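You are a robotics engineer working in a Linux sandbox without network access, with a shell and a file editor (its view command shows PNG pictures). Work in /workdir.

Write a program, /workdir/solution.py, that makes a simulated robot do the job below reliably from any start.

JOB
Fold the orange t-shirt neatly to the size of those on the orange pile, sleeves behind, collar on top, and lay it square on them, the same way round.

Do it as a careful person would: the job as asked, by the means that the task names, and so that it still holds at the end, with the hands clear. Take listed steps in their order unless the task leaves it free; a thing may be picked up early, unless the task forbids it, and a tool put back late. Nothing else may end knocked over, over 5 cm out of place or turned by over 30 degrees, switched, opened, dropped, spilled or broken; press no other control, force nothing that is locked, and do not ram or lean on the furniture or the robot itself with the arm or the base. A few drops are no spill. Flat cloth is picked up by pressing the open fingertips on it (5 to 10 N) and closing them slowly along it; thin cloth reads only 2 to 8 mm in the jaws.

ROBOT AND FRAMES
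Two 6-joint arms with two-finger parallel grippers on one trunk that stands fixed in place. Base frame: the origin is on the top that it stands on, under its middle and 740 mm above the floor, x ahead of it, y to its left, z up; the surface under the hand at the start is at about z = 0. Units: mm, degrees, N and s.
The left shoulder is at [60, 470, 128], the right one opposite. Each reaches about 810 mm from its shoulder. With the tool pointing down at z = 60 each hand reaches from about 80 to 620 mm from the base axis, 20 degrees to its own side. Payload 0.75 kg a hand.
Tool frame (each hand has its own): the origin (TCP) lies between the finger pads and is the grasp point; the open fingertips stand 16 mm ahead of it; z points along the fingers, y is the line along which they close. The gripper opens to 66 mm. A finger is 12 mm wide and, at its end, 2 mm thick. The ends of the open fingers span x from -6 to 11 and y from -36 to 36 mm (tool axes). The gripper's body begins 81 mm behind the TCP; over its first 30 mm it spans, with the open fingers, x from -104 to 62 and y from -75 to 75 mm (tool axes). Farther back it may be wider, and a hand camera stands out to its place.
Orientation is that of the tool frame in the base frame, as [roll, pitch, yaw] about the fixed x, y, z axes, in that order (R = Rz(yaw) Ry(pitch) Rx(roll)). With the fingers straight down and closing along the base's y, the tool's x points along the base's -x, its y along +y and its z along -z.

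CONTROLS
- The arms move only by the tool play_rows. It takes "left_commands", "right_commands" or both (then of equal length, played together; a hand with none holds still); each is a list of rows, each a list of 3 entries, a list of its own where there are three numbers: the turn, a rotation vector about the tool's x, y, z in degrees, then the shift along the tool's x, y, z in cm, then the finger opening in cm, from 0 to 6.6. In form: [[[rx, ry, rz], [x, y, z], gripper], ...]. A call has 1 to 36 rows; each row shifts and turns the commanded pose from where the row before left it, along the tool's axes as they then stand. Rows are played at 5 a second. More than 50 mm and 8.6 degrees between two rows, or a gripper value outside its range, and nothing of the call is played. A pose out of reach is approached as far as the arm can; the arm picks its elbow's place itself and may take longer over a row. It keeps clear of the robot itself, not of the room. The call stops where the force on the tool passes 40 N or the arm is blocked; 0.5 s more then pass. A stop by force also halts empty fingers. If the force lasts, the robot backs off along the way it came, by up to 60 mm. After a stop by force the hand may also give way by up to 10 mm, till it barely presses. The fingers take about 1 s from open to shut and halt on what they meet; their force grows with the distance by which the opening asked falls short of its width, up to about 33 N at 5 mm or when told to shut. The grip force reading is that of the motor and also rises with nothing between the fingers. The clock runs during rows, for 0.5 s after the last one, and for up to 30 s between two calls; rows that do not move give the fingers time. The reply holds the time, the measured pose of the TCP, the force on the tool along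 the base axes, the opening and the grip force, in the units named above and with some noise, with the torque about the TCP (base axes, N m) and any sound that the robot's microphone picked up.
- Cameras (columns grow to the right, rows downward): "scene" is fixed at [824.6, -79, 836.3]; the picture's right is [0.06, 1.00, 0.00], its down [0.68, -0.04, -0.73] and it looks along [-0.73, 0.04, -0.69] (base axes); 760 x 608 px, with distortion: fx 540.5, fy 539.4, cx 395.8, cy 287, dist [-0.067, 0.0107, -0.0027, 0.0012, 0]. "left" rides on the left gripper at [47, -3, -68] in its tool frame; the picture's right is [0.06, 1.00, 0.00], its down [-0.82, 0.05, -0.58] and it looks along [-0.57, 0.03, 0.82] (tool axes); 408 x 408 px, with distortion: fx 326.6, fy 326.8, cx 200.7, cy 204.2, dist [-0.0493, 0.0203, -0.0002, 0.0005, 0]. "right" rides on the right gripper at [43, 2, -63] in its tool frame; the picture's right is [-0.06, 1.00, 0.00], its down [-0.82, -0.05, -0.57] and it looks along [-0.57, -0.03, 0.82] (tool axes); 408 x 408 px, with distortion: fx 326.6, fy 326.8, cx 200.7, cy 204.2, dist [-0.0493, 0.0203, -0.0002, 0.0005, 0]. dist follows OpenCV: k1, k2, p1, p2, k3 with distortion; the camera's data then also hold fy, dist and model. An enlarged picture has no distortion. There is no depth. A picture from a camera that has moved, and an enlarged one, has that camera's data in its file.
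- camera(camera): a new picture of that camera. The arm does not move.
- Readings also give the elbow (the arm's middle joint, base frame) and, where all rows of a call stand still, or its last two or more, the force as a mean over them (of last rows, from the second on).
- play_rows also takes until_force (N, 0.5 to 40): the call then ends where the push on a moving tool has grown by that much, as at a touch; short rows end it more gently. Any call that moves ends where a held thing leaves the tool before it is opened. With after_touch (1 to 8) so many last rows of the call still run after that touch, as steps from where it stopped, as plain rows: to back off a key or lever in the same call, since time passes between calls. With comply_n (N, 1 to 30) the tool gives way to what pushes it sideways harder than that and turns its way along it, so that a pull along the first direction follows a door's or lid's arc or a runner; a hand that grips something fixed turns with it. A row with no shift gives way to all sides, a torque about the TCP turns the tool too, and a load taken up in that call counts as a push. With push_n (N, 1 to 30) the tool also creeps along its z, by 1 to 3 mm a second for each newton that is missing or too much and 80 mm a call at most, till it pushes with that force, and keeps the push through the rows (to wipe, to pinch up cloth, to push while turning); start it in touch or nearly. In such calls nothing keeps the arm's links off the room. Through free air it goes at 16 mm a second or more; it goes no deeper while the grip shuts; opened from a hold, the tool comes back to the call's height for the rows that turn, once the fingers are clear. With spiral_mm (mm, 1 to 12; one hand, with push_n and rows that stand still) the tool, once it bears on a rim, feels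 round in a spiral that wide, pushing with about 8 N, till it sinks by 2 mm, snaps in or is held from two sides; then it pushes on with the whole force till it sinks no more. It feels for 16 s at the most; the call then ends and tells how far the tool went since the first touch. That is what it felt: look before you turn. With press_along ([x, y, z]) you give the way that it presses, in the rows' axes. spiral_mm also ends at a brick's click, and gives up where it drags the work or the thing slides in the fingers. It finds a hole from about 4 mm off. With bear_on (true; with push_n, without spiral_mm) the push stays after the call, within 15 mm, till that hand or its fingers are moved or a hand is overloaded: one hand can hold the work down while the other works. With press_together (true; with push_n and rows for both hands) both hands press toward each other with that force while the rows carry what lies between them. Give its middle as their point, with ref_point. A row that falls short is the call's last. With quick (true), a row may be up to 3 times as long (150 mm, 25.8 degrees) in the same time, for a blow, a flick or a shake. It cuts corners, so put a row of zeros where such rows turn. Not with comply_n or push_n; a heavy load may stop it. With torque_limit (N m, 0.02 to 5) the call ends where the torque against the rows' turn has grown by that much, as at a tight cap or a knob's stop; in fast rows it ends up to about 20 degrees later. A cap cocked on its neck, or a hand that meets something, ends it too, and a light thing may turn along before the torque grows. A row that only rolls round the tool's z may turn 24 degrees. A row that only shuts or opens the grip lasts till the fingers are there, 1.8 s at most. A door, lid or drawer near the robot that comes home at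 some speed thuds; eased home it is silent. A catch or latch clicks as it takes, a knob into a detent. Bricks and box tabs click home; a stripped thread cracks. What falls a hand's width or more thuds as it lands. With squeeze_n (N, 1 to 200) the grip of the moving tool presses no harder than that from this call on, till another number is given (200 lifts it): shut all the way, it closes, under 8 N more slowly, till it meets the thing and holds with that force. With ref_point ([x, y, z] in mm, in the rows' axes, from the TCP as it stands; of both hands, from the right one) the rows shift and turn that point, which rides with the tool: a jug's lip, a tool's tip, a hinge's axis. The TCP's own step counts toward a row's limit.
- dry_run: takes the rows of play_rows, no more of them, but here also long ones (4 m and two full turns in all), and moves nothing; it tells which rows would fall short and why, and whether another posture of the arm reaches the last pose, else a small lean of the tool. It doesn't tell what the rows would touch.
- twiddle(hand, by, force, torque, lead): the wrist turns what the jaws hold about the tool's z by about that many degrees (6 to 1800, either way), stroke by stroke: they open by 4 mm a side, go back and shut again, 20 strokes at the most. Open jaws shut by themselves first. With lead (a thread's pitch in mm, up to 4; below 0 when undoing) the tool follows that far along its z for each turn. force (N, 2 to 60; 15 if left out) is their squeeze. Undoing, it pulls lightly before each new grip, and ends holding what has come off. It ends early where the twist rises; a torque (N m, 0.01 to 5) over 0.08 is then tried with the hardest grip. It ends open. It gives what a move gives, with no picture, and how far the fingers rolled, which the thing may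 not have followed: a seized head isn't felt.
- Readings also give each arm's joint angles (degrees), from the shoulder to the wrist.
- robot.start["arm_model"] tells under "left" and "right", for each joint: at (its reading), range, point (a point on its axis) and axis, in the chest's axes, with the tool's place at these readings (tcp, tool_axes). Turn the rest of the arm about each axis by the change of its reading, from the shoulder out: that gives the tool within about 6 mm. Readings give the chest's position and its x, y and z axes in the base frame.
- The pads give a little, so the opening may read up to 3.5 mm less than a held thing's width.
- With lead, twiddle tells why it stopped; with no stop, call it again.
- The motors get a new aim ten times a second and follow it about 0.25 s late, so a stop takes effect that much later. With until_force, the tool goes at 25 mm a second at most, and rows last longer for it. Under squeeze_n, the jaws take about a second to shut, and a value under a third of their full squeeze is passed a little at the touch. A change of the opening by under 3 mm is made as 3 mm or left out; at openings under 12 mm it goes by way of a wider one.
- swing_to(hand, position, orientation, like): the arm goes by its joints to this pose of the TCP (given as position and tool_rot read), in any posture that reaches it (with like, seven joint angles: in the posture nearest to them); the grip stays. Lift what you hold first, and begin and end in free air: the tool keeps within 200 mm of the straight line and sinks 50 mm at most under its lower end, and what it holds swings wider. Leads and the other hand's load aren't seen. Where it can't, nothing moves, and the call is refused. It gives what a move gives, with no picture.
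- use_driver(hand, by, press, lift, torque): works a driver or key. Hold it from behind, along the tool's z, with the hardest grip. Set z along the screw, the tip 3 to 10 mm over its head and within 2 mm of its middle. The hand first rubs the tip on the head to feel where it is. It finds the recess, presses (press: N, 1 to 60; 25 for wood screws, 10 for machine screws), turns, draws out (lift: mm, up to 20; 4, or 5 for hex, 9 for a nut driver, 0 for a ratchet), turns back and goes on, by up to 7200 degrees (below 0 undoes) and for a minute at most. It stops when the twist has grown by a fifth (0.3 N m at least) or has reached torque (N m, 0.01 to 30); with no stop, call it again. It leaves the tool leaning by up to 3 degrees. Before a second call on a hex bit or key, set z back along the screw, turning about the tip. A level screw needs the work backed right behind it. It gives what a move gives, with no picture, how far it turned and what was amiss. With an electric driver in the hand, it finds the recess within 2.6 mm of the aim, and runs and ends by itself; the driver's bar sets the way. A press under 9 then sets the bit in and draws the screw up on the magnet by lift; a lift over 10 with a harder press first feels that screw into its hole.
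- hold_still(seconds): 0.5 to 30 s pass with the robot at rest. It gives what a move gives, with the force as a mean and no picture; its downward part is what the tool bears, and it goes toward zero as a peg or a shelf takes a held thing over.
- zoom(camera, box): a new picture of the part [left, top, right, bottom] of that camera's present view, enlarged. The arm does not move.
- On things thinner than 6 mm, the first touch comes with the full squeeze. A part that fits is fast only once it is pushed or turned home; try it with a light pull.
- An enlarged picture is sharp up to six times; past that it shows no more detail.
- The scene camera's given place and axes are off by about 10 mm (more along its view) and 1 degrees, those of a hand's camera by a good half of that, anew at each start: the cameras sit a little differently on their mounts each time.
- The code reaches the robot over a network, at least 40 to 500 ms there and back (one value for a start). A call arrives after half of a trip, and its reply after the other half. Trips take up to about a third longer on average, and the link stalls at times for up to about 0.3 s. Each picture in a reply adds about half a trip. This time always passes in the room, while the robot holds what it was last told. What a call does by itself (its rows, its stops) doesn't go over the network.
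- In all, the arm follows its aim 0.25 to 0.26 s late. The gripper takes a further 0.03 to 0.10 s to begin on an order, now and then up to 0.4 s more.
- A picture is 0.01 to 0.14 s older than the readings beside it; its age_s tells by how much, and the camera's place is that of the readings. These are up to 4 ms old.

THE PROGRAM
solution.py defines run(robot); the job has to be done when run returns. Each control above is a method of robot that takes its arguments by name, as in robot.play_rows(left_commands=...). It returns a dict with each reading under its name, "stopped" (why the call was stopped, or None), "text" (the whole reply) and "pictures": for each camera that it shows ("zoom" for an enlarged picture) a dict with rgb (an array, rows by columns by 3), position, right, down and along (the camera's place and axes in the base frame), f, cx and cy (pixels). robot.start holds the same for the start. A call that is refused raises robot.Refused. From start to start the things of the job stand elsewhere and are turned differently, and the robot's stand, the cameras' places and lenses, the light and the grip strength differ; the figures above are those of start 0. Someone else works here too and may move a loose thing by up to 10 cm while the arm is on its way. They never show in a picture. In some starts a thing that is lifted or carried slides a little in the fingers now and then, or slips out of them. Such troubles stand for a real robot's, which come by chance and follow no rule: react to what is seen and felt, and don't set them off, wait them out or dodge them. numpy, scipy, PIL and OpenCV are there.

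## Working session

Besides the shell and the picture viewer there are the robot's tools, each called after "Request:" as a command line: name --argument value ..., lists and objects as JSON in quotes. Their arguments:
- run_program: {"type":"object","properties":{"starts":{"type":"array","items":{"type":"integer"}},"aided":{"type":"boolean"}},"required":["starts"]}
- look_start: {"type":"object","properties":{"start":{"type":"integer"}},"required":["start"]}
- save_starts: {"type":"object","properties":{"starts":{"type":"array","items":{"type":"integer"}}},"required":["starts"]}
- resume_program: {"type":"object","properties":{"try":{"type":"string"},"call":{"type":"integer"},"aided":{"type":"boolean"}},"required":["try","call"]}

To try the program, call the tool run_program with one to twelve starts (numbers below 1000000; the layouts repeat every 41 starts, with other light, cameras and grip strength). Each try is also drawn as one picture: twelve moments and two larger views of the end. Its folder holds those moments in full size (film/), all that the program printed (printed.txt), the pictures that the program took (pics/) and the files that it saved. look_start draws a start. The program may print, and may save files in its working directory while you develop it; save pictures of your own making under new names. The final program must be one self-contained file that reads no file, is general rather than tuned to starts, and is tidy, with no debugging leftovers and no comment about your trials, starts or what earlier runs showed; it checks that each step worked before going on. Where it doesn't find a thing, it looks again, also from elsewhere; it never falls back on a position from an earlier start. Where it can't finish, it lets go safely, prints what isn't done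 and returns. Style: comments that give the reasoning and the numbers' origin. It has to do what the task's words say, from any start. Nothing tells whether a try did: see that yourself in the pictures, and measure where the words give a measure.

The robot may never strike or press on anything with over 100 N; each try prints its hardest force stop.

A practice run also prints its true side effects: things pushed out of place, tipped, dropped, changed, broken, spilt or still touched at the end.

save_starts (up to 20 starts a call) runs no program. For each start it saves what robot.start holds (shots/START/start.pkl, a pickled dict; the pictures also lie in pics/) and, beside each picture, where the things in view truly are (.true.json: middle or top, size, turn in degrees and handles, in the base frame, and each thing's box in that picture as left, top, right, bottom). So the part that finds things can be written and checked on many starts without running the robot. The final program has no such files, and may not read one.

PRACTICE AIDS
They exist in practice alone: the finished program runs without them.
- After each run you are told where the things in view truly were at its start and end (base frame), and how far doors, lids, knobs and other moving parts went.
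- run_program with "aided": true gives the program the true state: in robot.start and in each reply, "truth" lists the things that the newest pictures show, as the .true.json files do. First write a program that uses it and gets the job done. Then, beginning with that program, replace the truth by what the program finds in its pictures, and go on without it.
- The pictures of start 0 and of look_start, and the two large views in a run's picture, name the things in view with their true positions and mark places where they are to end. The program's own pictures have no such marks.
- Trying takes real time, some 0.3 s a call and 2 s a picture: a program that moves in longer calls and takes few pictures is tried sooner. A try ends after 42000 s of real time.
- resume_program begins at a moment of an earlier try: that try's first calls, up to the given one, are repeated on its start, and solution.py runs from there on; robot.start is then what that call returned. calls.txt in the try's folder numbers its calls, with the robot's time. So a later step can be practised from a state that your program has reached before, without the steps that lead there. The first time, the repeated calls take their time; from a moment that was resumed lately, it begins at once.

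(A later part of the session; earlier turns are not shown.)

```bash
cd /workdir/dev; cat g.py f.py
```

```text
# ---------------------------------------------------------------------------
# Spreading the shirt
# ---------------------------------------------------------------------------

HANG_Z = 535.0   # the shirt's longest line, from a hem corner to the far sleeve, hangs free
LAY_Z = 12.0
HEM_GRIP = np.array([17.0, 140.0])  # where on the pattern a hem corner is pinched
CUFF_GRIP = np.array([322.0, 225.0])
PRINT = np.array([[268.0, 0.0], [325.0, 0.0]])  # the print's light and dark part
HEM_DROP, CUFF_DROP, ENDS_DROP = 420.0, 345.0, 290.0  # how far the shirt hangs below each pair of grips
CHANGE_OF_HANDS = 60.0  # what an extra lay costs, in the measure of the other costs


def nearest_alike(yaw, wanted):
    """The jaws are alike both ways round: yaw or its opposite, whichever is nearer to wanted."""
    return wanted + wrap(2 * (yaw - wanted)) / 2


def tip_near(mask, point, size=40.0):
    """Where to pinch the cloth's tip at point, and the heading in which the tip points."""
    cells = GRID[mask].astype(float)
    grip = cells[distance(cells, point) < size].mean(0)
    return grip, heading(grip - cells[distance(cells, point) < 2 * size].mean(0))


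def corner_near(mask, point, outward):
    """The mask's point near this one that stands out most in the given direction."""
    points = outline(mask)
    away = distance(points, point)
    points = points[away < away.min() + 45]
    return points[np.argmax(points @ outward)]


def farthest_pair(mask):
    points = outline(mask)[::3]
    spans = distance(points[:, None], points)
    return points[list(np.unravel_index(spans.argmax(), spans.shape))]


def plan_line(room, grip, yaw, surface=0.0):
    """One hand hangs the shirt up by grip and lays it down in a line, so that its lowest corner trails."""
    places, angles, directions = placings()
    line = placed(np.array([[x, y] for x in np.linspace(-260, 290, 10) for y in (-70, 0, 70)]), places, directions)
    tails, ends = places - 260 * directions, places + 260 * directions
    shared = 2 * room.crowding(line) + 0.02 * distance(tails, grip) + 0.5 * np.maximum(np.abs(ends[:, 1]) - 430, 0)
    traits = np.c_[places / 50, 3 * directions]
    options = []
    for hand in HANDS:
        turned = yaw + np.array([0.0, 30, -30, 60, -60, 90])
        strains = pinch_strain(hand, np.tile(grip, (6, 1)), turned) + np.abs(turned - yaw) / 100
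        if np.isinf(strains.min()):
            continue
        # The run-up may come in at an angle, where the arm would not reach straight behind the line.
        bends = np.array([0.0, -35, 35, -70, 70])
        run_ups = tails - 150 * directions_of(angles + bends[:, None])
        reaches = distance(run_ups, SHOULDER[hand][:2])
        run_up_costs = (0.05 * np.abs(bends)[:, None] + 0.3 * np.maximum(reaches - 620, 0) + 1000 * (reaches > 670)
                        + 0.2 * np.maximum(70 - map_value(room.to_things, run_ups), 0)
                        + 0.6 * np.maximum(150 - distance(run_ups, 0), 0))
        starts = run_ups[run_up_costs.argmin(0), np.arange(len(angles))]
        costs = (shared + run_up_costs.min(0) + 0.3 * stretch(hand, ends)
                 + 0.3 * stretch(other(hand), tails + 70 * directions))

        def build(n):
            # Up high the arm reaches farthest with the hand in line with it.
            first, top, last = (heading(point - SHOULDER[hand][:2]) for point in (grip, starts[n], ends[n]))
            first, last = nearest_alike(turned[strains.argmin()], first), nearest_alike(angles[n], last)
            carry = Carry({hand: smooth([
                [*grip, surface, first], [*grip, surface + 110, first], [*(grip + starts[n]) / 2, 400, top],
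                [*starts[n], HANG_Z, top], [*tails[n], HANG_Z - 40, top],
                [*(tails[n] + 130 * directions[n]), HANG_Z - 120, top],
                [*(ends[n] - 30 * directions[n]), 45, last], [*ends[n], LAY_Z, last]], 120)}, skews=(0,))
            carry.footprint = line[n]
            return carry
        options.append(first_possible(costs, build, traits))
    return easiest(options)


class Lays:
    """Ways in which both hands lift the shirt by two grips, stretch it and lay it down, trailing."""

    def __init__(self, grips, span, drop, sides=(1, -1)):
        """The cloth hangs down by drop. The hands lead toward the given sides of the line
        from the first grip to the second (1: its left)."""
        self.grips, self.span, self.drop, self.sides = grips, span, drop, sides

    def best(self, costs, ends, angles, run=None):
        """The best of the lays that end at ends, leading along angles, after a run of that length."""
        directions = directions_of(angles)
        starts = ends - (run or self.drop + 50) * directions
        costs = costs + 0.5 * np.maximum(110 - distance(starts, 0), 0)
        options = []
        for first_hand in HANDS:
            # Lines are headings from the right hand to the left one; past 115 degrees off y the arms would cross.
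            line_now = 90 + wrap(heading(SIDE[first_hand] * (self.grips[0] - self.grips[1])) - 90)
            within = all(min(pinch_strain(hand, np.tile(grip, (3, 1)), line_now + np.array([0, 25, -25]))) < np.inf
                         for hand, grip in zip((first_hand, other(first_hand)), self.grips))
            for side in self.sides if within and abs(line_now - 90) < 115 else ():
                lines = 90 + wrap(angles + 90 * side * SIDE[first_hand] - 90)
                halves = self.span / 2 * directions_of(lines)
                stretches = np.array([stretch(hand, at + SIDE[hand] * halves, easy)
                                      for hand in HANDS for at, easy in ((starts, 620), (ends, 570))])
                effort = 0.03 * np.abs(lines - line_now) + 0.05 * np.abs(lines - 90) + 0.3 * stretches.sum(0)
                carry = first_possible(np.where((np.abs(lines - 90) < 110) & (stretches < 130).all(0), costs + effort, np.inf),
                                       lambda n: self._carry(line_now, lines[n], starts[n], ends[n]),
                                       np.c_[ends / 50, 3 * directions])
                if carry:
                    carry.side = side
                    carry.released = [carry.ways[hand][-1, :2] for hand in (first_hand, other(first_hand))]
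                    options.append(carry)
        return easiest(options)

    def _carry(self, line_now, line, start, end):
        middle, apart_now, high = np.mean(self.grips, 0), distance(*self.grips), self.drop + 10
        direction = unit(end - start)
        # A shallow touch-down makes the cloth trail instead of piling up.
        poses = smooth([[*middle, 0, line_now, apart_now], [*middle, 90, line_now, apart_now],
                        [*(middle + start) / 2, 0.75 * high, (line_now + line) / 2, self.span],
                        [*start, high, line, self.span], [*(start + 0.28 * (end - start)), high - 70, line, self.span],
                        [*(end - 30 * direction), 40, line, self.span], [*end, LAY_Z, line, self.span]], 80)
        offsets = lifted(poses[:, 4:] / 2 * directions_of(poses[:, 3]), 0.0)
        carry = Carry({hand: np.c_[poses[:, :3] + SIDE[hand] * offsets, poses[:, 3]] for hand in HANDS})
        carry.direction = direction
        carry.footprint = placed(np.array([[x, y * max(200, self.span / 2)] for x in (20, 20 - self.drop)
                                           for y in (-1, 1)]), end, direction)
        return carry

    def anywhere(self, room, by_cuffs=False):
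        """Wherever there is room; by the cuffs, so that the hem can best be taken next."""
        places, angles, directions = placings()
        shape = np.array([[x, y] for x in np.linspace(-0.5, 0.5, 7) * self.drop for y in np.linspace(-245, 245, 7)])
        costs = 2 * room.crowding(placed(shape, places, directions))
        ends = places + (self.drop / 2 - 20) * directions
        if by_cuffs:
            near = costs < costs.min() + 70
            costs[~near] = np.inf
            costs[near] += np.minimum(hem_access(ends[near] - (CUFF_GRIP - HEM_GRIP)[0] * directions[near], angles[near]),
                                      CHANGE_OF_HANDS)
        return self.best(costs, ends, angles)

    def onto(self, lie):
        """The lay by the hem's corners that leaves the shirt lying so."""
        return self.best(np.zeros(1), lie.unfolded(HEM_GRIP[None] * (1, 0)), np.array([lie.angle + 180]))

    def crosswise(self, room):
        """A short lay that leaves the hem about along x, so that the hands can change corners."""
        ends, angles, directions = placings(20.0, 10.0)
        shape = np.array([[x, y] for x in (20, -80, -180, -280) for y in np.linspace(-160, 160, 5)])
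        across = (np.abs(directions[:, 0]) < 0.3) & (np.abs(ends[:, 1]) < 250)
        ends, angles, directions = ends[across], angles[across], directions[across]
        costs = 2 * room.crowding(placed(shape, ends, directions)) + hem_access(ends, angles + 180)
        return self.best(costs, ends, angles, run=260.0)


def hem_access(middles, angles):
    """How awkward it is to take the hem of shirts that lie back up, collar toward angles, with the
    left hand at the left corner, as the last lay needs it; inf where that cannot be done."""
    costs = np.where(np.abs(wrap(angles)) < 106, 0.05 * np.abs(wrap(angles)), np.inf)
    for hand in HANDS:
        good = np.isfinite(costs)
        corners = middles[good] + SIDE[hand] * (HEM_GRIP[1] + 8) * directions_of(angles[good] + 90)
        costs[good] += 20 * np.min([pinch_strain(hand, corners, angles[good] + 90 + skew) + abs(skew) / 100
                                    for skew in (0, 25, -25)], 0)
    return costs


def facing(lie, marks, back_up):
    """1 if the part of the shirt before the fold has its front up, else -1.
    marks: where the print's two parts are seen, if they are. back_up: it was laid so."""
    beyond = lie.beyond(lie.unfolded(PRINT))
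    for mark, spot, past in zip(marks, lie.on_table(PRINT), beyond):
        if mark is not None and distance(mark, spot) < 70 and abs(past) > 20:
            return -np.sign(past)
    if back_up:
        return -1
    return np.sign(beyond[np.argmax(np.abs(beyond))]) * (1 if all(mark is None for mark in marks) else -1)


def corner_grip(lie, mask, corner, grip):
    """Where to pinch a corner of the pattern: grip, moved as far as the mask shows the corner to be off."""
    at, inside = lie.on_table(np.array([corner, grip]))
    return corner_near(mask, at, unit(at - inside)) + inside - at


def flaws(lie, mask):
    """By how many mm the shirt's outline departs from the flat pattern's. A tucked sleeve does
    not count, and a pleat at the hem counts little, since both end up inside."""
    edge = [[x, y] for x in np.linspace(40, 230, 6) for y in (-HEM[1], HEM[1])] + [[22, y] for y in (-120, -60, 0, 60, 120)]
    edge += [mirrored(point, side) for point in (NECK_SIDE, NECK, (NECK_SIDE + SHOULDER_SEAM) / 2) for side in (1, -1)]
    return max(map_value(signed_distance(mask), lie.unfolded(np.array(edge))).max(),
               lie.outline_distance(outline(mask)).max() - 15)


# ---------------------------------------------------------------------------
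# Folding
# ---------------------------------------------------------------------------

SLEEVE_X = 305.0  # where along the pattern the sleeves are pinched
HEM_BITE = 24.0   # and how far from the hem the sides are; farther in, the corner flops back
# The side folds taper toward the hem. That gives the flaps there enough cloth to stay down,
# and makes up for the width that the cross fold squeezes out of them.
HEM_TAPER = 15.0
SIDE_LOOP, CROSS_LOOP = 33.0, 14.0  # cloth that the round of a fold and the pinched ridge take up
SHOULDER_Y = 68.0                   # the cross fold's grips hold both the shoulder and the sleeve's flap
COLLAR_EXTRA = 6.0                  # the collar's tips stand out beyond the shoulders


def fold_place(room):
    """Where both hands reach all of the flat shirt: straight ahead, hem near. The collar keeps
    on the table, and the hem far enough from the pole for the collar to be folded over it."""
    return Lie(np.clip(room.far_edge - NECK_SIDE[0] - 10, 78, 122) + PATTERN_MIDDLE[0], 0.0, 0.0)


def edge_at(mask, start, direction):
    """How far from start the mask ends along direction."""
    steps = np.arange(0.0, 320)
    return steps[map_value(mask, start + steps[:, None] * direction) > 0.5].max(initial=0)


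def side_edges(lie, mask, side, stations):
    """How far the shirt reaches to one side of its middle line at these x of the pattern."""
    return np.array([edge_at(mask, lie.unfolded(np.array([x, 0.0])), side * left_of(lie.up)) for x in stations])


def tracked(lie, mask, open_sides):
    """The pattern's place from the parts of the outline that no fold has changed."""
    points = outline(mask)
    numbers = before = np.r_[lie.origin, lie.angle]
    for tolerance in (12, 5, 3):
        x, y = Lie(*numbers).on_pattern(points).T
        use = (x > 370) & (np.abs(y) < 72)
        for side in open_sides:
            use |= (x > 45) & (x < 225) & (side * y > 0)
        if use.sum() < 30:
            break
        # The collar alone tells little of the angle; without a side, the hem is taken to have stayed.
        def misfit(n):
            hem_moved = Lie(*before).on_pattern(Lie(*n).unfolded(np.zeros(2)))[1]
            return np.r_[Lie(*n).outline_distance(points[use]), np.full(0 if open_sides else 20, hem_moved)]
        numbers = least_squares(misfit, numbers, loss='cauchy', f_scale=tolerance, x_scale=(1, 1, 0.3)).x
    return Lie(*numbers)


def along_strip(lie, mask):
    """The Lie moved onto the middle line of the strip that the side folds have left."""
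    stations = np.arange(130.0, 380, 20)
    middles = (side_edges(lie, mask, 1, stations) - side_edges(lie, mask, -1, stations)) / 2
    slope, offset = np.polyfit(stations - PATTERN_MIDDLE[0], middles, 1)
    return Lie(*(lie.origin + offset * left_of(lie.up)), lie.angle + np.degrees(np.arctan(slope)))


def fold_way(edge, goal, inward, bite, opening, land, last_tilt):
    """The way that turns the cloth's edge over from edge to goal. The inner finger bites this far
    in from the edge and the outer one stands on the table, so little cloth is gathered."""
    start, end = edge + bite * inward, goal - bite * inward
    free = distance(start, end) / 2 + 5
    # The arc is high, so that the flap hangs and does not shove the shirt. The fingers end
    # pointing back at the fold, as the cloth runs.
    rows = [[*(start - opening / 2 * inward), 0, 0]] + [
        [*(start + part * (end - start)), z, swing * last_tilt]
        for part, z, swing in ((0, 0.35 * free + 8, 0), (0.2, 0.75 * free + 10, 0), (0.5, 0.9 * free + 12, 0.3),
                               (0.8, 0.65 * free + 12, 0.7), (1.04, 0.2 * free + land, 1), (1, land, 1))]
    return np.array([[x, y, z, heading(inward) - 90, 0, tilt] for x, y, z, tilt in rows])


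def side_way(lie, side, x, reach, goal, last_tilt):
    """The way for the edge at x of the pattern, from reach to goal beside the middle line."""
    edge, landing = lie.unfolded(np.array([[x, side * reach], [x, side * goal]]))
    return fold_way(edge, landing, -side * left_of(lie.up), 25.0, 36.0, 14.0, last_tilt)


def plan_side_fold(lie, side, grips):
    """One or both hands turn a side over. grips: (x, reach, goal) for each, the hem's first."""
    options = []
    for tilt in (-50.0, -25.0, 0.0):
        ways = [side_way(lie, side, *grip, tilt if grip[0] > 150 else -45.0) for grip in grips]
        # The far hand comes across to the hem, which it only reaches with its jaws askew.
        options += [Carry(dict(zip(hands, ways)), 36.0, 22.0, (0, 25, -25, 45, -45)) for hands in (HANDS, HANDS[::-1])]
        for carry in options[-2:]:
            carry.strain += (50 + tilt) / 500
    return easiest(options)


def cross_fold_x(length):
    """Where on the pattern to fold across, for the collar's half to come out this long."""
    return NECK_SIDE[0] - length - COLLAR_EXTRA - CROSS_LOOP


def plan_cross_fold(lie, edges, length):
    """Both hands turn the shoulders at edges over onto the hem."""
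    fold = cross_fold_x(length)
    ways = []
    for edge, opposite in zip(edges, edges[::-1]):
        x, y = lie.on_pattern(edge)
        way = fold_way(edge, lie.unfolded(np.array([2 * fold + CROSS_LOOP - x, y])), -lie.up, 38.0, 44.0, 22.0, -40.0)
        # The hands are wider than the grips are apart, so their fingers lean toward each other.
        way[:, 4] = np.sign(toward(way[0, 3]) @ (opposite - edge))
        ways.append(way)
    for lean in (30, 40, 50):
        leaning = [way * [1, 1, 1, 1, lean, 1] for way in ways]
        if carry := easiest(Carry(dict(zip(hands, leaning)), pace=30.0) for hands in (HANDS, HANDS[::-1])):
            return carry
    return None


def folded_at(lie, pile):
    """Where the folded shirt will lie."""
    middle = cross_fold_x(pile.length) - pile.length / 2
    return Stack(lie.unfolded(np.array([middle, 0.0])), -lie.up, pile.width, pile.length, FOLDED_TOP)
```

```bash
cd /workdir/dev; cat u.py w.py
```

```text
# ---------------------------------------------------------------------------
# Sliding the pile
# ---------------------------------------------------------------------------
# The pile may lie where the shirt has to be spread, or where only one arm reaches. So it is slid
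# aside, or within reach of both, and back to its place in the end. Pushed by two open fingertips
# it moves like a car: straight on or in a bend, but hardly sideways.

PUSH_Z = 8.0         # the fingertips meet the lowest shirt, and the upper ones ride along
PUSH_RUN = 32.0      # they come down this far behind it
PUSH_LEAN = 30.0     # the hand stays clear of what lies on top
SPIN_RADIUS = 105.0  # how far from its middle the pile bears on the table, on average
HOPELESS = 36.0      # in pushes, the cost of a pose that leads nowhere
# A lattice of poses: x, y and heading.
LATTICE_FROM, LATTICE_STEP, LATTICE_SHAPE = np.array([-120.0, -700.0, 0.0]), np.array([20.0, 20.0, 10.0]), (42, 71, 36)
LATTICE = LATTICE_FROM + LATTICE_STEP * np.moveaxis(np.indices(LATTICE_SHAPE), 0, -1)


def lattice_cells(poses):
    cells = np.rint((poses - LATTICE_FROM) / LATTICE_STEP).astype(np.int32)
    return np.ravel_multi_index(tuple(np.moveaxis(cells, -1, 0)), LATTICE_SHAPE, mode=('clip', 'clip', 'wrap'))


def lattice_value(values, poses):
    cells = np.moveaxis((poses - LATTICE_FROM) / LATTICE_STEP, -1, 0)
    return ndimage.map_coordinates(values.reshape(LATTICE_SHAPE), cells, order=1, mode='grid-wrap')


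def composed(poses, local):
    """Poses (..., n, 3) given in the axes of other poses (..., 3), in the table's axes."""
    return np.concatenate([placed(local[..., :2], poses[..., :2], directions_of(poses[..., 2])),
                           poses[..., None, 2:] + local[..., 2:]], -1)


@cache
def push_reach(hand):
    """Whether the hand can push, at each pose of the lattice."""
    axes = [tool_axes(LATTICE[0, 0, :, 2] + 90 * (1 - flip), flip * lean) for flip in (1, -1) for lean in (PUSH_LEAN, 18.0)]
    return np.any([reaches(hand, lifted(LATTICE[..., :2], PUSH_Z), each, 36) for each in axes], 0).ravel()


class Pushes:
    """A set of pushes on the pile's four sides, in its own axes."""

    def __init__(self, pile, lengths, swings, slants, count):
        """swings: how far it turns. slants: its course off the side's normal; at more than
        about 10 degrees the fingertips would slip along the cloth."""
        face, length, swing, slant = (part.reshape(-1, 1) for part in np.meshgrid([0, 90, 180, 270], lengths, swings, slants))
        depth, breadth = np.where(face % 180 == 0, [[[pile.length]], [[pile.width]]], [[[pile.width]], [[pile.length]]]) / 2
        # To turn the pile, the force has to pass its middle on the outside of the bend.
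        aside = -SPIN_RADIUS**2 * np.radians(swing) / length - depth * np.tan(np.radians(slant))
        most = breadth - FULLY_OPEN / 2 - 14
        parts = np.r_[0, np.linspace(0, 1, count)]
        chords = length * parts * np.sinc(swing * parts / 360)
        ways = np.dstack([chords[..., None] * directions_of(face + slant + swing * parts / 2), swing * parts])
        contacts = np.dstack(np.broadcast_arrays(-depth - PUSH_RUN * (np.arange(count + 1) == 0), np.clip(aside, -most, most), 0))
        fingers = composed(ways + face[..., None] * (0, 0, 1), contacts[:, :, None])[:, :, 0]
        good = (np.abs(aside) < most + 15)[:, 0]
        self.ways, self.fingers = ways[good, 2:], fingers[good]
        self.costs = (1 + length / 600 + (slant / 10)**2 + 0.3 * (aside / 70)**2)[good, 0]
        # A long push misses by about a step of the lattice.
        self.doubts = np.minimum(length / 300 + np.abs(swing) / 120, 1)[good, 0]


class Haul:
    """How many pushes it takes from every pose of the pile to a goal, misses included."""

    def __init__(self, room, pile, shirt, goal_costs):
        """shirt: a box to keep clear of, or None. goal_costs rates poses; inf where they are no goal."""
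        self.shirt, self.goal_costs, self.visited = shirt, goal_costs, []
        to_shirt = signed_distance(polygon_mask(shirt.corners())) if shirt else np.full(TO_ROBOT.shape, 999.0)
        # On a short table the pile may stand out over the far edge a little.
        to_far = room.far_edge - GRID[..., 0]
        clearance = np.minimum.reduce([TO_ROBOT, room.to_ends + 15, to_shirt - 8, to_far + np.clip(590 - room.far_edge, 0, 75)])
        gaps = map_value(clearance, placed(pile.rim(), LATTICE[..., :2], directions_of(LATTICE[..., 2]))).min(-1).ravel()
        on_table = (room.far_edge - LATTICE[..., 0] > 55).ravel()
        self.risks = np.where((gaps > -16) & on_table, (np.maximum(25 - gaps, 0) / 22)**2, np.inf)
        free = map_value(np.minimum.reduce([TO_ROBOT - 25, room.to_ends + 15, to_far - 15, to_shirt - 25]), LATTICE[..., :2]) > 0
        self.pushable = [free.ravel() & push_reach(hand) for hand in HANDS]

        pushes = Pushes(pile, [20, 40, 70, 110, 160, 230, 320], [0, 10, -10, 20, -20, 40, -40, 60, -60, 80, -80], [0], 5)
        states = np.nonzero(np.isfinite(self.risks))[0]
        poses = LATTICE.reshape(-1, 3)[states]
        costs, ends = (np.concatenate(part) for part in zip(*(
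            self._outcomes(chunk, pushes) for chunk in np.array_split(poses, 1 + len(poses) // 300))))
        ends, goals = lattice_cells(ends), goal_costs(poses)
        self.further, values = np.full((2, len(self.risks)), HOPELESS)
        for _ in range(24):
            values[states] = np.minimum(goals, self.further[states])
            self.blurred = ndimage.gaussian_filter(values.reshape(LATTICE_SHAPE), (0.8, 0.8, 0.5), mode='wrap').ravel()
            totals = costs + values[ends] + pushes.doubts * (self.blurred - values)[ends]
            self.further[states] = np.minimum(totals.min(1), HOPELESS)

    def _outcomes(self, poses, pushes):
        """For each of the poses and each push: its cost, and the pose after it."""
        ways = composed(poses[:, None], pushes.ways)
        fingers = lattice_cells(composed(poses[:, None], pushes.fingers))
        possible = np.any([pushable[fingers].all(-1) for pushable in self.pushable], 0)
        return np.where(possible, pushes.costs + self.risks[lattice_cells(ways)].max(-1), np.inf), ways[:, :, -1]

    def remaining(self, poses):
        return lattice_value(self.blurred, poses)

    def next_push(self, pile):
        """The Carry of the best push from here, with the pose that it should lead to; or None."""
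        pushes = Pushes(pile, np.arange(16.0, 340, 12), np.arange(-80.0, 81, 4), [0, 5, -5], 11)
        (costs,), (ends,) = self._outcomes(pile.pose[None], pushes)
        # The lattice may promise more than the arms can do; they must not go to and fro for that.
        self.visited.append(pile.pose)
        again = sum((distance(ends[:, :2], pose[:2]) < 35) & (np.abs(wrap(ends[:, 2] - pose[2])) < 10) for pose in self.visited)
        values = np.minimum(self.goal_costs(ends), lattice_value(self.further, ends) + 1.5 * again)
        totals = costs + values + pushes.doubts * np.maximum(self.remaining(ends) - values, 0)

        def build(n):
            poses = composed(pile.pose, pushes.fingers[n])
            poses = np.vstack([poses, poses[-1] - [*20 * toward(poses[-1, 2]), 0]])
            way = np.c_[lifted(poses[:, :2], 0.0), poses[:, 2], np.full(len(poses), PUSH_LEAN)]
            carries = [Carry({hand: way}, FULLY_OPEN, 20.0, (0,), level=True, give=16.0, hover_z=125.0) for hand in HANDS]
            carry = easiest(carry for carry, hand in zip(carries, HANDS)
                            if carry.possible and not (self.shirt and touches(hand, carry.paths[hand], self.shirt)))
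            if carry:
                carry.leads_to = ends[n]
                log('  push to', ends[n], 'total %.1f' % totals[n])  #D
            return carry

        traits = pushes.fingers[:, (0, -1)].reshape(-1, 6) / 25
        return first_possible(np.where(totals < HOPELESS - 6, 8 * totals, np.inf), build, traits, tries=60)


def push(arms, carry):
    (hand, path), = carry.paths.items()
    hover(arms, carry)
    felt = feel_table(arms, carry.postures(1))
    count = int(np.clip(distance(*carry.ways[hand][[1, -2], :2]) / 70, 1, 4))
    stretches = [[1], *np.array_split(np.arange(2, len(path) - 2), count), [-2]]
    glide(arms, [[carry.postures(number) for number in stretch] for stretch in stretches], {hand: felt[hand] + PUSH_Z}, carry.pace)
    arms.play([({hand: shifted(hand, path[-1], [0, 0, z])}, None, 30) for z in (felt[hand] + PUSH_Z + 8, 110)])


# ---------------------------------------------------------------------------
# Onto the pile
# ---------------------------------------------------------------------------
# Hung from one hand a folded shirt falls apart, and dragged it shoves the pile's top shirt off.
# So each hand slides a finger under one side, near the fold, and holds all layers there.

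SCOOP_TILT, SCOOP_OPENING = -55.0, 60.0  # any flatter, and the finger rail would meet the table
SCOOP_RUN, SCOOP_DEPTH = 24.0, 26.0      # the lower finger glides from this far outside to this far under
# From the lower fingertip to the middle between both, forward and up.
SCOOP_AHEAD, SCOOP_RISE = (SCOOP_OPENING / 2 + 1) * toward(-SCOOP_TILT)
FROM_FOLD = 62.0   # near enough to the fold for the hem to hang, far enough to hold the sleeves
TAUT = 5.0         # each hand draws this far outward, or the shirt sags between them
RELEASE_Z = 31.0   # over the pile; the lower finger drops as the jaws open and must not drag it
# The collar meets the pile first; from there the hands swing down to the fold's end. Rows of how
# far from the collar's edge and how high they are, as parts of the length that hangs.
LAY_ARC = np.array([[0.1, 1.1], [0.15, 0.92], [0.45, 0.75], [0.72, 0.52], [0.9, 0.28], [1.0, 0.0]])


def arc_over(pile, stack):
    """The grips' middle while the stack is laid on the pile: along the pile from its centre, and z."""
    hang = stack.length - FROM_FOLD
    return np.c_[stack.length / 2 - hang * LAY_ARC[:, 0], pile.top + np.maximum(hang * LAY_ARC[:, 1] + 12, RELEASE_Z)]


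def scoop_hand(stack, side):
    return 'left' if side * stack.up[0] > 0 else 'right'


def plan_transfer(stack, mask, pile):
    """The Carry that takes the folded shirt from the table onto the pile, or None."""
    spine = stack.point(np.array([FROM_FOLD - stack.length / 2, 0.0]))
    first = heading(stack.up)
    last = first + wrap(heading(pile.up) - first)
    arc = [[*(pile.centre + along * pile.up), z, last] for along, z in arc_over(pile, stack)]
    poses = np.vstack([[*spine, 70, first], [*(spine + 20 * stack.up), 140, first],
                       smooth([[*(spine + 40 * stack.up), arc[0][2], first], arc[0]], 80), arc[1:]])
    ways = {}
    for side in (1, -1):
        out = side * left_of(stack.up)
        reach = edge_at(mask, spine, out) - SCOOP_AHEAD
        rows = [[*(spine + (reach + step) * out), SCOOP_RISE, first] for step in (SCOOP_RUN, -SCOOP_DEPTH)]
        rows += [[*((x, y) + side * (reach - SCOOP_DEPTH + TAUT * (z > 70)) * toward(angle + 90)), z, angle]
                 for x, y, z, angle in poses]
        ways[scoop_hand(stack, side)] = np.c_[np.array(rows) + [0, 0, 0, 90 * side - 90],
                                              np.tile([0, SCOOP_TILT], (len(rows), 1))]
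    carry = Carry(ways, SCOOP_OPENING, 22.0, (0,), give=26.0)
    in_the_way = carry.possible and any(touches(hand, path[:5], pile) for hand, path in carry.paths.items())
    return carry if carry.possible and not in_the_way else None


def touches(hand, q, box):
    """Whether the hand comes within 5 mm of a box that stands on the table."""
    centres = balls(hand, q)
    beyond = np.concatenate([np.abs(box.local(centres[..., :2])) - (box.length / 2, box.width / 2),
                             centres[..., 2:] - box.top], -1)
    return (distance(np.maximum(beyond, 0), 0) < BALL_RADII + 5).any()


def transfer_costs(stack, pile, poses):
    """For many poses of the pile: below 1 where both hands reach it, even if a push should miss by
    a few centimetres, else inf. That is just behind the fold, since the hands need the room at the sides."""
    gap = -stack.local(poses[:, :2])[:, 0] - (stack.length + pile.length) / 2
    # Off the middle, the far arm reaches best when the collar points outward a little.
    askew = wrap(poses[:, 2] - 180 + 0.11 * poses[:, 1])
    costs = np.max(np.abs([(gap - 45) / 30, poses[:, 1] / 190, askew / 16]), 0)
    return np.where(costs < 1, costs, np.inf)


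def scoop(arms, carry):
    hover(arms, carry)
    felt = feel_table(arms, carry.postures(1))
    # A tilted finger jams if it presses while it slides, so it keeps 2 mm above the table.
    steps = [[{hand: shifted(hand, path[1], part * (carry.ways[hand][1] - carry.ways[hand][0])[:3])
               for hand, path in carry.paths.items()}] for part in np.linspace(0, 1, 6)]
    shut(arms, glide(arms, steps, {hand: height + 2 for hand, height in felt.items()}, 8))
    return felt


def transfer(arms, carry):
    felt = scoop(arms, carry)
    log('  scooped', {h: (arms.tip(h), arms.width(h)) for h in HANDS})  #D
    follow(arms, carry, 3, len(carry) - 5)
    arms.robot.camera(camera='scene')  #D
    glide(arms, [[carry.postures(number) for number in numbers] for numbers in ((-5,), (-4, -3), (-2,), (-1,))], felt, carry.pace)
    if min(arms.width(hand) for hand in HANDS) < EMPTY:
        raise Blocked('the cloth slipped out')
    arms.robot.camera(camera='scene')  #D
    let_go(arms, HANDS, 30.0, {hand: np.r_[55 * toward(way[-1, 3] + 90), 16] for hand, way in carry.ways.items()})
```

```bash
cd /workdir/dev; cat p.py s.py y.py
```

```text
# ---------------------------------------------------------------------------
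# The pile
# ---------------------------------------------------------------------------

SMALLEST_GARMENT = 12000.0  # mm^2 of table that even a tight heap covers


def pieces(mask, neck=0):
    """The mask's garments, largest first, holes filled and parted where thinner than twice neck."""
    mask = ndimage.binary_fill_holes(mask)
    cores, count = ndimage.label(grown(mask, -neck) if neck else mask)
    nearest = ndimage.distance_transform_edt(cores == 0, return_distances=False, return_indices=True)
    owner = cores[tuple(nearest)] * mask
    found = []
    for number in np.nonzero(np.bincount(owner.ravel())[1:] * CELL**2 > SMALLEST_GARMENT)[0] + 1:
        found.append(largest(owner == number))
    return sorted(found, key=area, reverse=True)


def middle_of(mask):
    return GRID[mask].mean(0).astype(float)


def largest(mask):
    parts, _ = ndimage.label(mask)
    return parts == 1 + np.argmax(np.bincount(parts.ravel(), minlength=2)[1:])


def print_marks(table, mask):
    """The light and the dark part of the print on a garment."""
    inner = grown(mask, -6) & table.known & ~table.orange
    red, blue = table.colour[..., 0], table.colour[..., 2]
    cloth_red = np.median(red[mask & table.orange])
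    return [largest(grown(grown(inner & part, -2), 2)) for part in (blue > 0.7 * cloth_red, red < 0.7 * cloth_red)]


def print_place(table, mask):
    """The print's middle and its direction, from the light part to the dark one, or None."""
    light, dark = print_marks(table, mask)
    if area(light) < 400 or area(dark) < 100:
        return None
    return (middle_of(light) + middle_of(dark)) / 2, unit(middle_of(dark) - middle_of(light))


class Stack:
    """A folded shirt or a pile of them: a box with its collar toward up."""

    def __init__(self, centre, up, width, length, top):
        self.centre, self.up, self.width, self.length, self.top = centre, up, width, length, top

    @classmethod
    def around(cls, mask, up, top):
        """The box round a mask, squared to its long sides, which run roughly along up."""
        points = outline(mask)
        for _ in range(2):
            along, across = ((points - middle_of(mask)) @ np.array([up, left_of(up)]).T).T
            middle = np.abs(along) < 0.33 * np.ptp(along)
            slopes = [np.polyfit(along[middle & side], across[middle & side], 1)[0] for side in (across > 0, across < 0)]
            up = unit(up + np.mean(slopes) * left_of(up))
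        axes = np.array([up, left_of(up)])
        local = points @ axes.T
        low, high = np.percentile(local, [1, 99], axis=0)
        sides = local[np.abs(local[:, 0] - (low + high)[0] / 2) < 0.38 * (high - low)[0], 1]
        low[1], high[1] = (np.median(sides[beyond]) for beyond in (sides < sides.mean(), sides > sides.mean()))
        return cls((low + high) / 2 @ axes, up, (high - low)[1], (high - low)[0], top)

    def point(self, local):
        return self.centre + local @ np.array([self.up, left_of(self.up)])

    def local(self, points):
        return (points - self.centre) @ np.array([self.up, left_of(self.up)]).T

    def corners(self, margin=0.0):
        reach = np.array([self.up * (self.length / 2 + margin), left_of(self.up) * (self.width / 2 + margin)])
        return self.centre + np.array([[1, 1], [1, -1], [-1, -1], [-1, 1]]) @ reach

    def rim(self):
        """Points all round it, in its own axes."""
        steps = np.array([[a, b] for a in (-1, -0.4, 0.4, 1) for b in (-1, -0.4, 0.4, 1) if 1 in (abs(a), abs(b))])
        return steps * (self.length / 2, self.width / 2)

    def box(self, margin):
        return np.vstack([lifted(self.corners(margin), z) for z in (0.0, self.top)])

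    @property
    def pose(self):
        return np.r_[self.centre, heading(self.up)]

    def at(self, pose):
        return Stack(pose[:2], toward(pose[2]), self.width, self.length, self.top)


def hull_of(points):
    return polygon_mask(cv2.convexHull(np.float32(points))[:, 0])


def box_round(mask, top=75.0):
    """The smallest box round a garment, as high as a heap; None for an empty mask."""
    if not mask.any():
        return None
    centre, (length, width), angle = cv2.minAreaRect(outline(mask).astype(np.float32))
    return Stack(np.array(centre), toward(angle), width, length, top)


def squareness(mask):
    return area(mask) / np.prod(cv2.minAreaRect(outline(mask).astype(np.float32))[1])


def printed_stack(table, mask):
    """The folded shirt that mask shows, or None. The print's dark part lies nearer to the collar."""
    found = print_place(table, mask)
    return Stack.around(mask, found[1], table.z) if found and squareness(mask) > 0.8 else None


def find_pile(table, within=True):
    """The pile and the other garments on a map."""
    garments = sorted(pieces(table.orange & within, neck=35), key=squareness, reverse=True)
    for number, mask in enumerate(garments):
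        if pile := printed_stack(table, mask):
            return pile, garments[:number] + garments[number + 1:]
    return None, garments


# ---------------------------------------------------------------------------
# How the shirt lies
# ---------------------------------------------------------------------------

# Half of the flat shirt's outline, measured on a map: x from the hem to the collar, y across.
HEM, ARMPIT, CUFF_LOW, CUFF_TOP, SHOULDER_SEAM, NECK_SIDE, NECK = HALF_OUTLINE = np.array(
    [[0, 157], [252, 159], [248, 200], [332, 246], [390, 140], [432, 53], [418, 0]], float)
PATTERN = np.vstack([HALF_OUTLINE, HALF_OUTLINE[-2::-1] * (1, -1)])
PATTERN_DISTANCE = signed_distance(polygon_mask(PATTERN))
PATTERN_MIDDLE = middle_of(PATTERN_DISTANCE < 0)


def mirrored(point, side):
    return point * np.array([1, side])


class Lie:
    """The pattern on the table; what would lie beyond a straight fold is turned over it."""

    def __init__(self, x, y, angle, fold_angle=0.0, fold_at=5000.0):
        self.origin, self.angle = np.array([x, y]), angle
        self.up = toward(angle)
        self.axes = np.array([self.up, left_of(self.up)])
        self.normal, self.fold_at = toward(fold_angle), fold_at
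        self.match = 0.0

    def on_pattern(self, points):
        return (points - self.origin) @ self.axes.T + PATTERN_MIDDLE

    def unfolded(self, pattern_points):
        return (pattern_points - PATTERN_MIDDLE) @ self.axes + self.origin

    def beyond(self, points):
        return (points - self.origin) @ self.normal - self.fold_at

    def turned_over(self, points):
        return points - 2 * self.beyond(points)[..., None] * self.normal

    def on_table(self, pattern_points):
        points = self.unfolded(pattern_points)
        return np.where(self.beyond(points)[..., None] > 0, self.turned_over(points), points)

    def layer_distances(self, points):
        return [map_value(PATTERN_DISTANCE, self.on_pattern(at)) for at in (points, self.turned_over(points))]

    def outline_distance(self, points):
        return np.maximum(np.minimum(*self.layer_distances(points)), self.beyond(points))

    def is_free(self, pattern_point):
        """Whether this corner has no other layer over or under it, or lies at the fold's end."""
        point = self.on_table(pattern_point[None])
        return max(self.layer_distances(point))[0] > 12 or abs(self.beyond(point)[0]) < 35


def fit_lie(mask, guesses):
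    """The Lie that matches the mask best, refined from each of the guesses of its numbers."""
    near = grown(mask, 70)[::4, ::4]
    points, seen = GRID[::4, ::4][near].astype(float), signed_distance(mask)[::4, ::4][near]
    lies = []
    for numbers in guesses:
        for band in (25, 8):
            numbers = least_squares(lambda n: np.tanh(Lie(*n).outline_distance(points) / band) - np.tanh(seen / band),
                                    numbers, x_scale='jac', max_nfev=12, diff_step=None).x
        lie = Lie(*numbers)
        covered = lie.outline_distance(points) < 0
        lie.match = (covered & (seen < 0)).sum() / (covered | (seen < 0)).sum()
        lies.append(lie)
    return max(lies, key=lambda lie: lie.match)


def flat_lie(mask):
    return fit_lie(mask, [[*middle_of(mask), angle] for angle in range(0, 360, 45)])


class Folds:
    """The shapes of the pattern folded once in every way, to compare a mask with."""

    def __init__(self):
        # Points behind a fold that runs along the y axis, with the shape's middle at y = 0.
        self.points = plane_grid((-495, 0), (-330, 331), 10).reshape(-1, 2).astype(float)
        self.numbers, shapes = [], []
        for angle in range(0, 360, 6):
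            reach = ((PATTERN - PATTERN_MIDDLE) @ toward(-angle)).max()
            for depth in np.arange(0, reach + 12, 12):
                covered = Lie(-depth, 0, angle, 0, depth).outline_distance(self.points) < 0
                shift = -self.points[covered, 1].mean()
                self.numbers.append((depth, shift, angle))
                shapes.append(Lie(-depth, shift, angle, 0, depth).outline_distance(self.points) < 0)
        self.shapes = np.array(shapes, np.float32)

    def lie(self, mask):
        """A fold shows as a long edge of the mask's hull."""
        hull = cv2.approxPolyDP(cv2.convexHull(outline(mask).astype(np.float32)), 14, True)[:, 0].astype(float)
        edges = sorted(zip(hull, np.roll(hull, -1, 0)), key=lambda edge: -distance(*edge))[:4]
        middle, guesses = middle_of(mask), []
        for a, b in edges:
            normal = left_of(unit(b - a))
            normal *= np.sign((a - middle) @ normal)
            axes = np.array([normal, left_of(normal)])
            foot = middle + normal * np.percentile((outline(mask) - middle) @ normal, 90)
            seen = (map_value(mask, foot + self.points @ axes) > 0.5).astype(np.float32)
            common = self.shapes @ seen
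            matches = common / (self.shapes.sum(1) + seen.sum() - common)
            for n in np.argsort(-matches)[:2]:
                depth, shift, angle = self.numbers[n]
                guesses.append((matches[n], [*(foot + np.array([-depth, shift]) @ axes),
                                             angle + heading(normal), heading(normal), depth]))
        return fit_lie(mask, [numbers for _, numbers in sorted(guesses, key=lambda guess: -guess[0])[:4]])


# ---------------------------------------------------------------------------
# Looking
# ---------------------------------------------------------------------------

class Outlooks:
    """Many postures in which a hand's camera looks down at the table."""

    def __init__(self, hand, arms, picture):
        tcp, axes = arms.read_pose(hand)
        view = View(picture, hand, {})
        mount, mount_axes = (view.position - tcp) @ axes, axes.T @ view.axes
        x, y, z, bearing, slant, roll = np.random.default_rng(0).uniform(
            (40, -200, 270, 0, 0, 0), (680, 480, 600, 360, 42, 360), (24000, 6)).T
        places = np.c_[x, SIDE[hand] * y, z]
        camera_axes = turn(2, bearing) @ turn(1, 180 - slant) @ turn(2, roll)
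        tool = camera_axes @ mount_axes.T
        q = inverse(hand, places - tool @ mount, tool)
        good = np.nonzero((q[:, 2] > 34) & (q[:, 4] > 22) & (np.abs(q[:, 3]) < 85) & (np.abs(q[:, 5]) < 150))[0]
        good = good[allowed(hand, q[good]) & (fingertip(hand, q[good])[:, 2] > 180)]
        self.joints, self.places, self.axes = q[good], places[good], camera_axes[good]

    def quality(self, points):
        """How well each posture shows each point: 0 where hidden, up to 1 from straight above."""
        rays = points - self.places[:, None]
        x, y, depth = np.moveaxis(rays @ self.axes, -1, 0)
        x, y = x / np.maximum(depth, 1), y / np.maximum(depth, 1)
        # The picture spans 0.62 focal lengths to each side; the rest is left for the pose's errors.
        shown = (np.maximum(np.abs(x), np.abs(y)) < 0.56) & ~behind_fingers(1.15 * x, y + 0.04)
        return shown * (-unit(rays)[..., 2])**2


class Eyes:
    def __init__(self, robot, arms):
        self.robot, self.arms = robot, arms
        self.errors = {camera: np.zeros(12) for camera in CAMERAS}
        self.outlooks = {hand: Outlooks(hand, arms, robot.start['pictures'][hand]) for hand in HANDS}

    def take(self, camera):
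        readings = {hand: self.arms.read_joints(hand) for hand in HANDS}
        return View(self.robot.camera(camera=camera)['pictures'][camera], camera, readings).correct(self.errors)

    def take_from(self, hand, q):
        """A picture from this posture, or None if the arm cannot get there."""
        if self.arms.route(hand, q) is None:
            self.arms.go_park(other(hand))
        if not self.arms.travel(hand, q):
            return None
        # The picture is up to 0.14 s older than the camera's place, so the arm has to be at rest.
        self.arms.play([({hand: q}, None, ROW_MM)])
        return self.take(hand)

    def ranked_outlooks(self, points):
        """(score, hand, posture), best first; a short way there counts a little."""
        points = points[::1 + len(points) // 120]
        found = []
        for hand in sorted(set(HANDS) - self.arms.holding):
            outlooks = self.outlooks[hand]
            shown = outlooks.quality(points).mean(1)
            scores = shown * (1 - np.abs(outlooks.joints - self.arms.aim(hand)).max(1) / 1500)
            found += [(scores[i], hand, outlooks.joints[i]) for i in np.argsort(-scores)[:6] if shown[i] > 0]
        return sorted(found, key=lambda entry: -entry[0])

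    def view_of(self, points):
        """A new picture that shows as much of these points as one picture can, or None."""
        for _, hand, q in self.ranked_outlooks(points):
            if view := self.take_from(hand, q):
                return view
        return None

    def fill(self, table, wanted, most):
        """Adds views to the map until the cells that wanted(table) asks for are seen well."""
        for _ in range(most):
            missing = grown(wanted(table) & ~table.well_seen, -4)
            if area(missing) < 200:
                break
            view = self.view_of(lifted(GRID[missing], table.z))
            if view is None:
                break
            table.add(view)
            if area(missing & table.well_seen) < 0.1 * area(missing):
                break
        return table

    def varied_views(self, hand, centres, count, seed):
        """Views of the cloth from postures as unlike each other as can be, which tells the errors apart."""
        outlooks = self.outlooks[hand]
        ring = np.array([70 * toward(angle) for angle in range(0, 360, 45)])
        shown = [(outlooks.quality(lifted(centre + ring, FEATURE_Z)) > 0.45).all(1)
                 & (distance(outlooks.places, lifted(centre, FEATURE_Z)) < 520) for centre in centres]
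        candidates = outlooks.joints[np.any(shown, 0)]
        if not len(candidates):
            return []
        scaled = candidates / (candidates.std(0) + 5)
        chosen = [seed % len(candidates)]
        while len(chosen) < count:
            chosen.append(int(np.argmax(distance(scaled[:, None], scaled[chosen]).min(1))))
        views = []
        while chosen:
            nearest = min(chosen, key=lambda i: np.abs(candidates[i] - self.arms.aim(hand)).max())
            chosen.remove(nearest)
            views.append(self.take_from(hand, candidates[nearest]))
        self.arms.go_park(hand)
        return [view for view in views if view]


def other(hand):
    return HANDS[hand == 'left']
```

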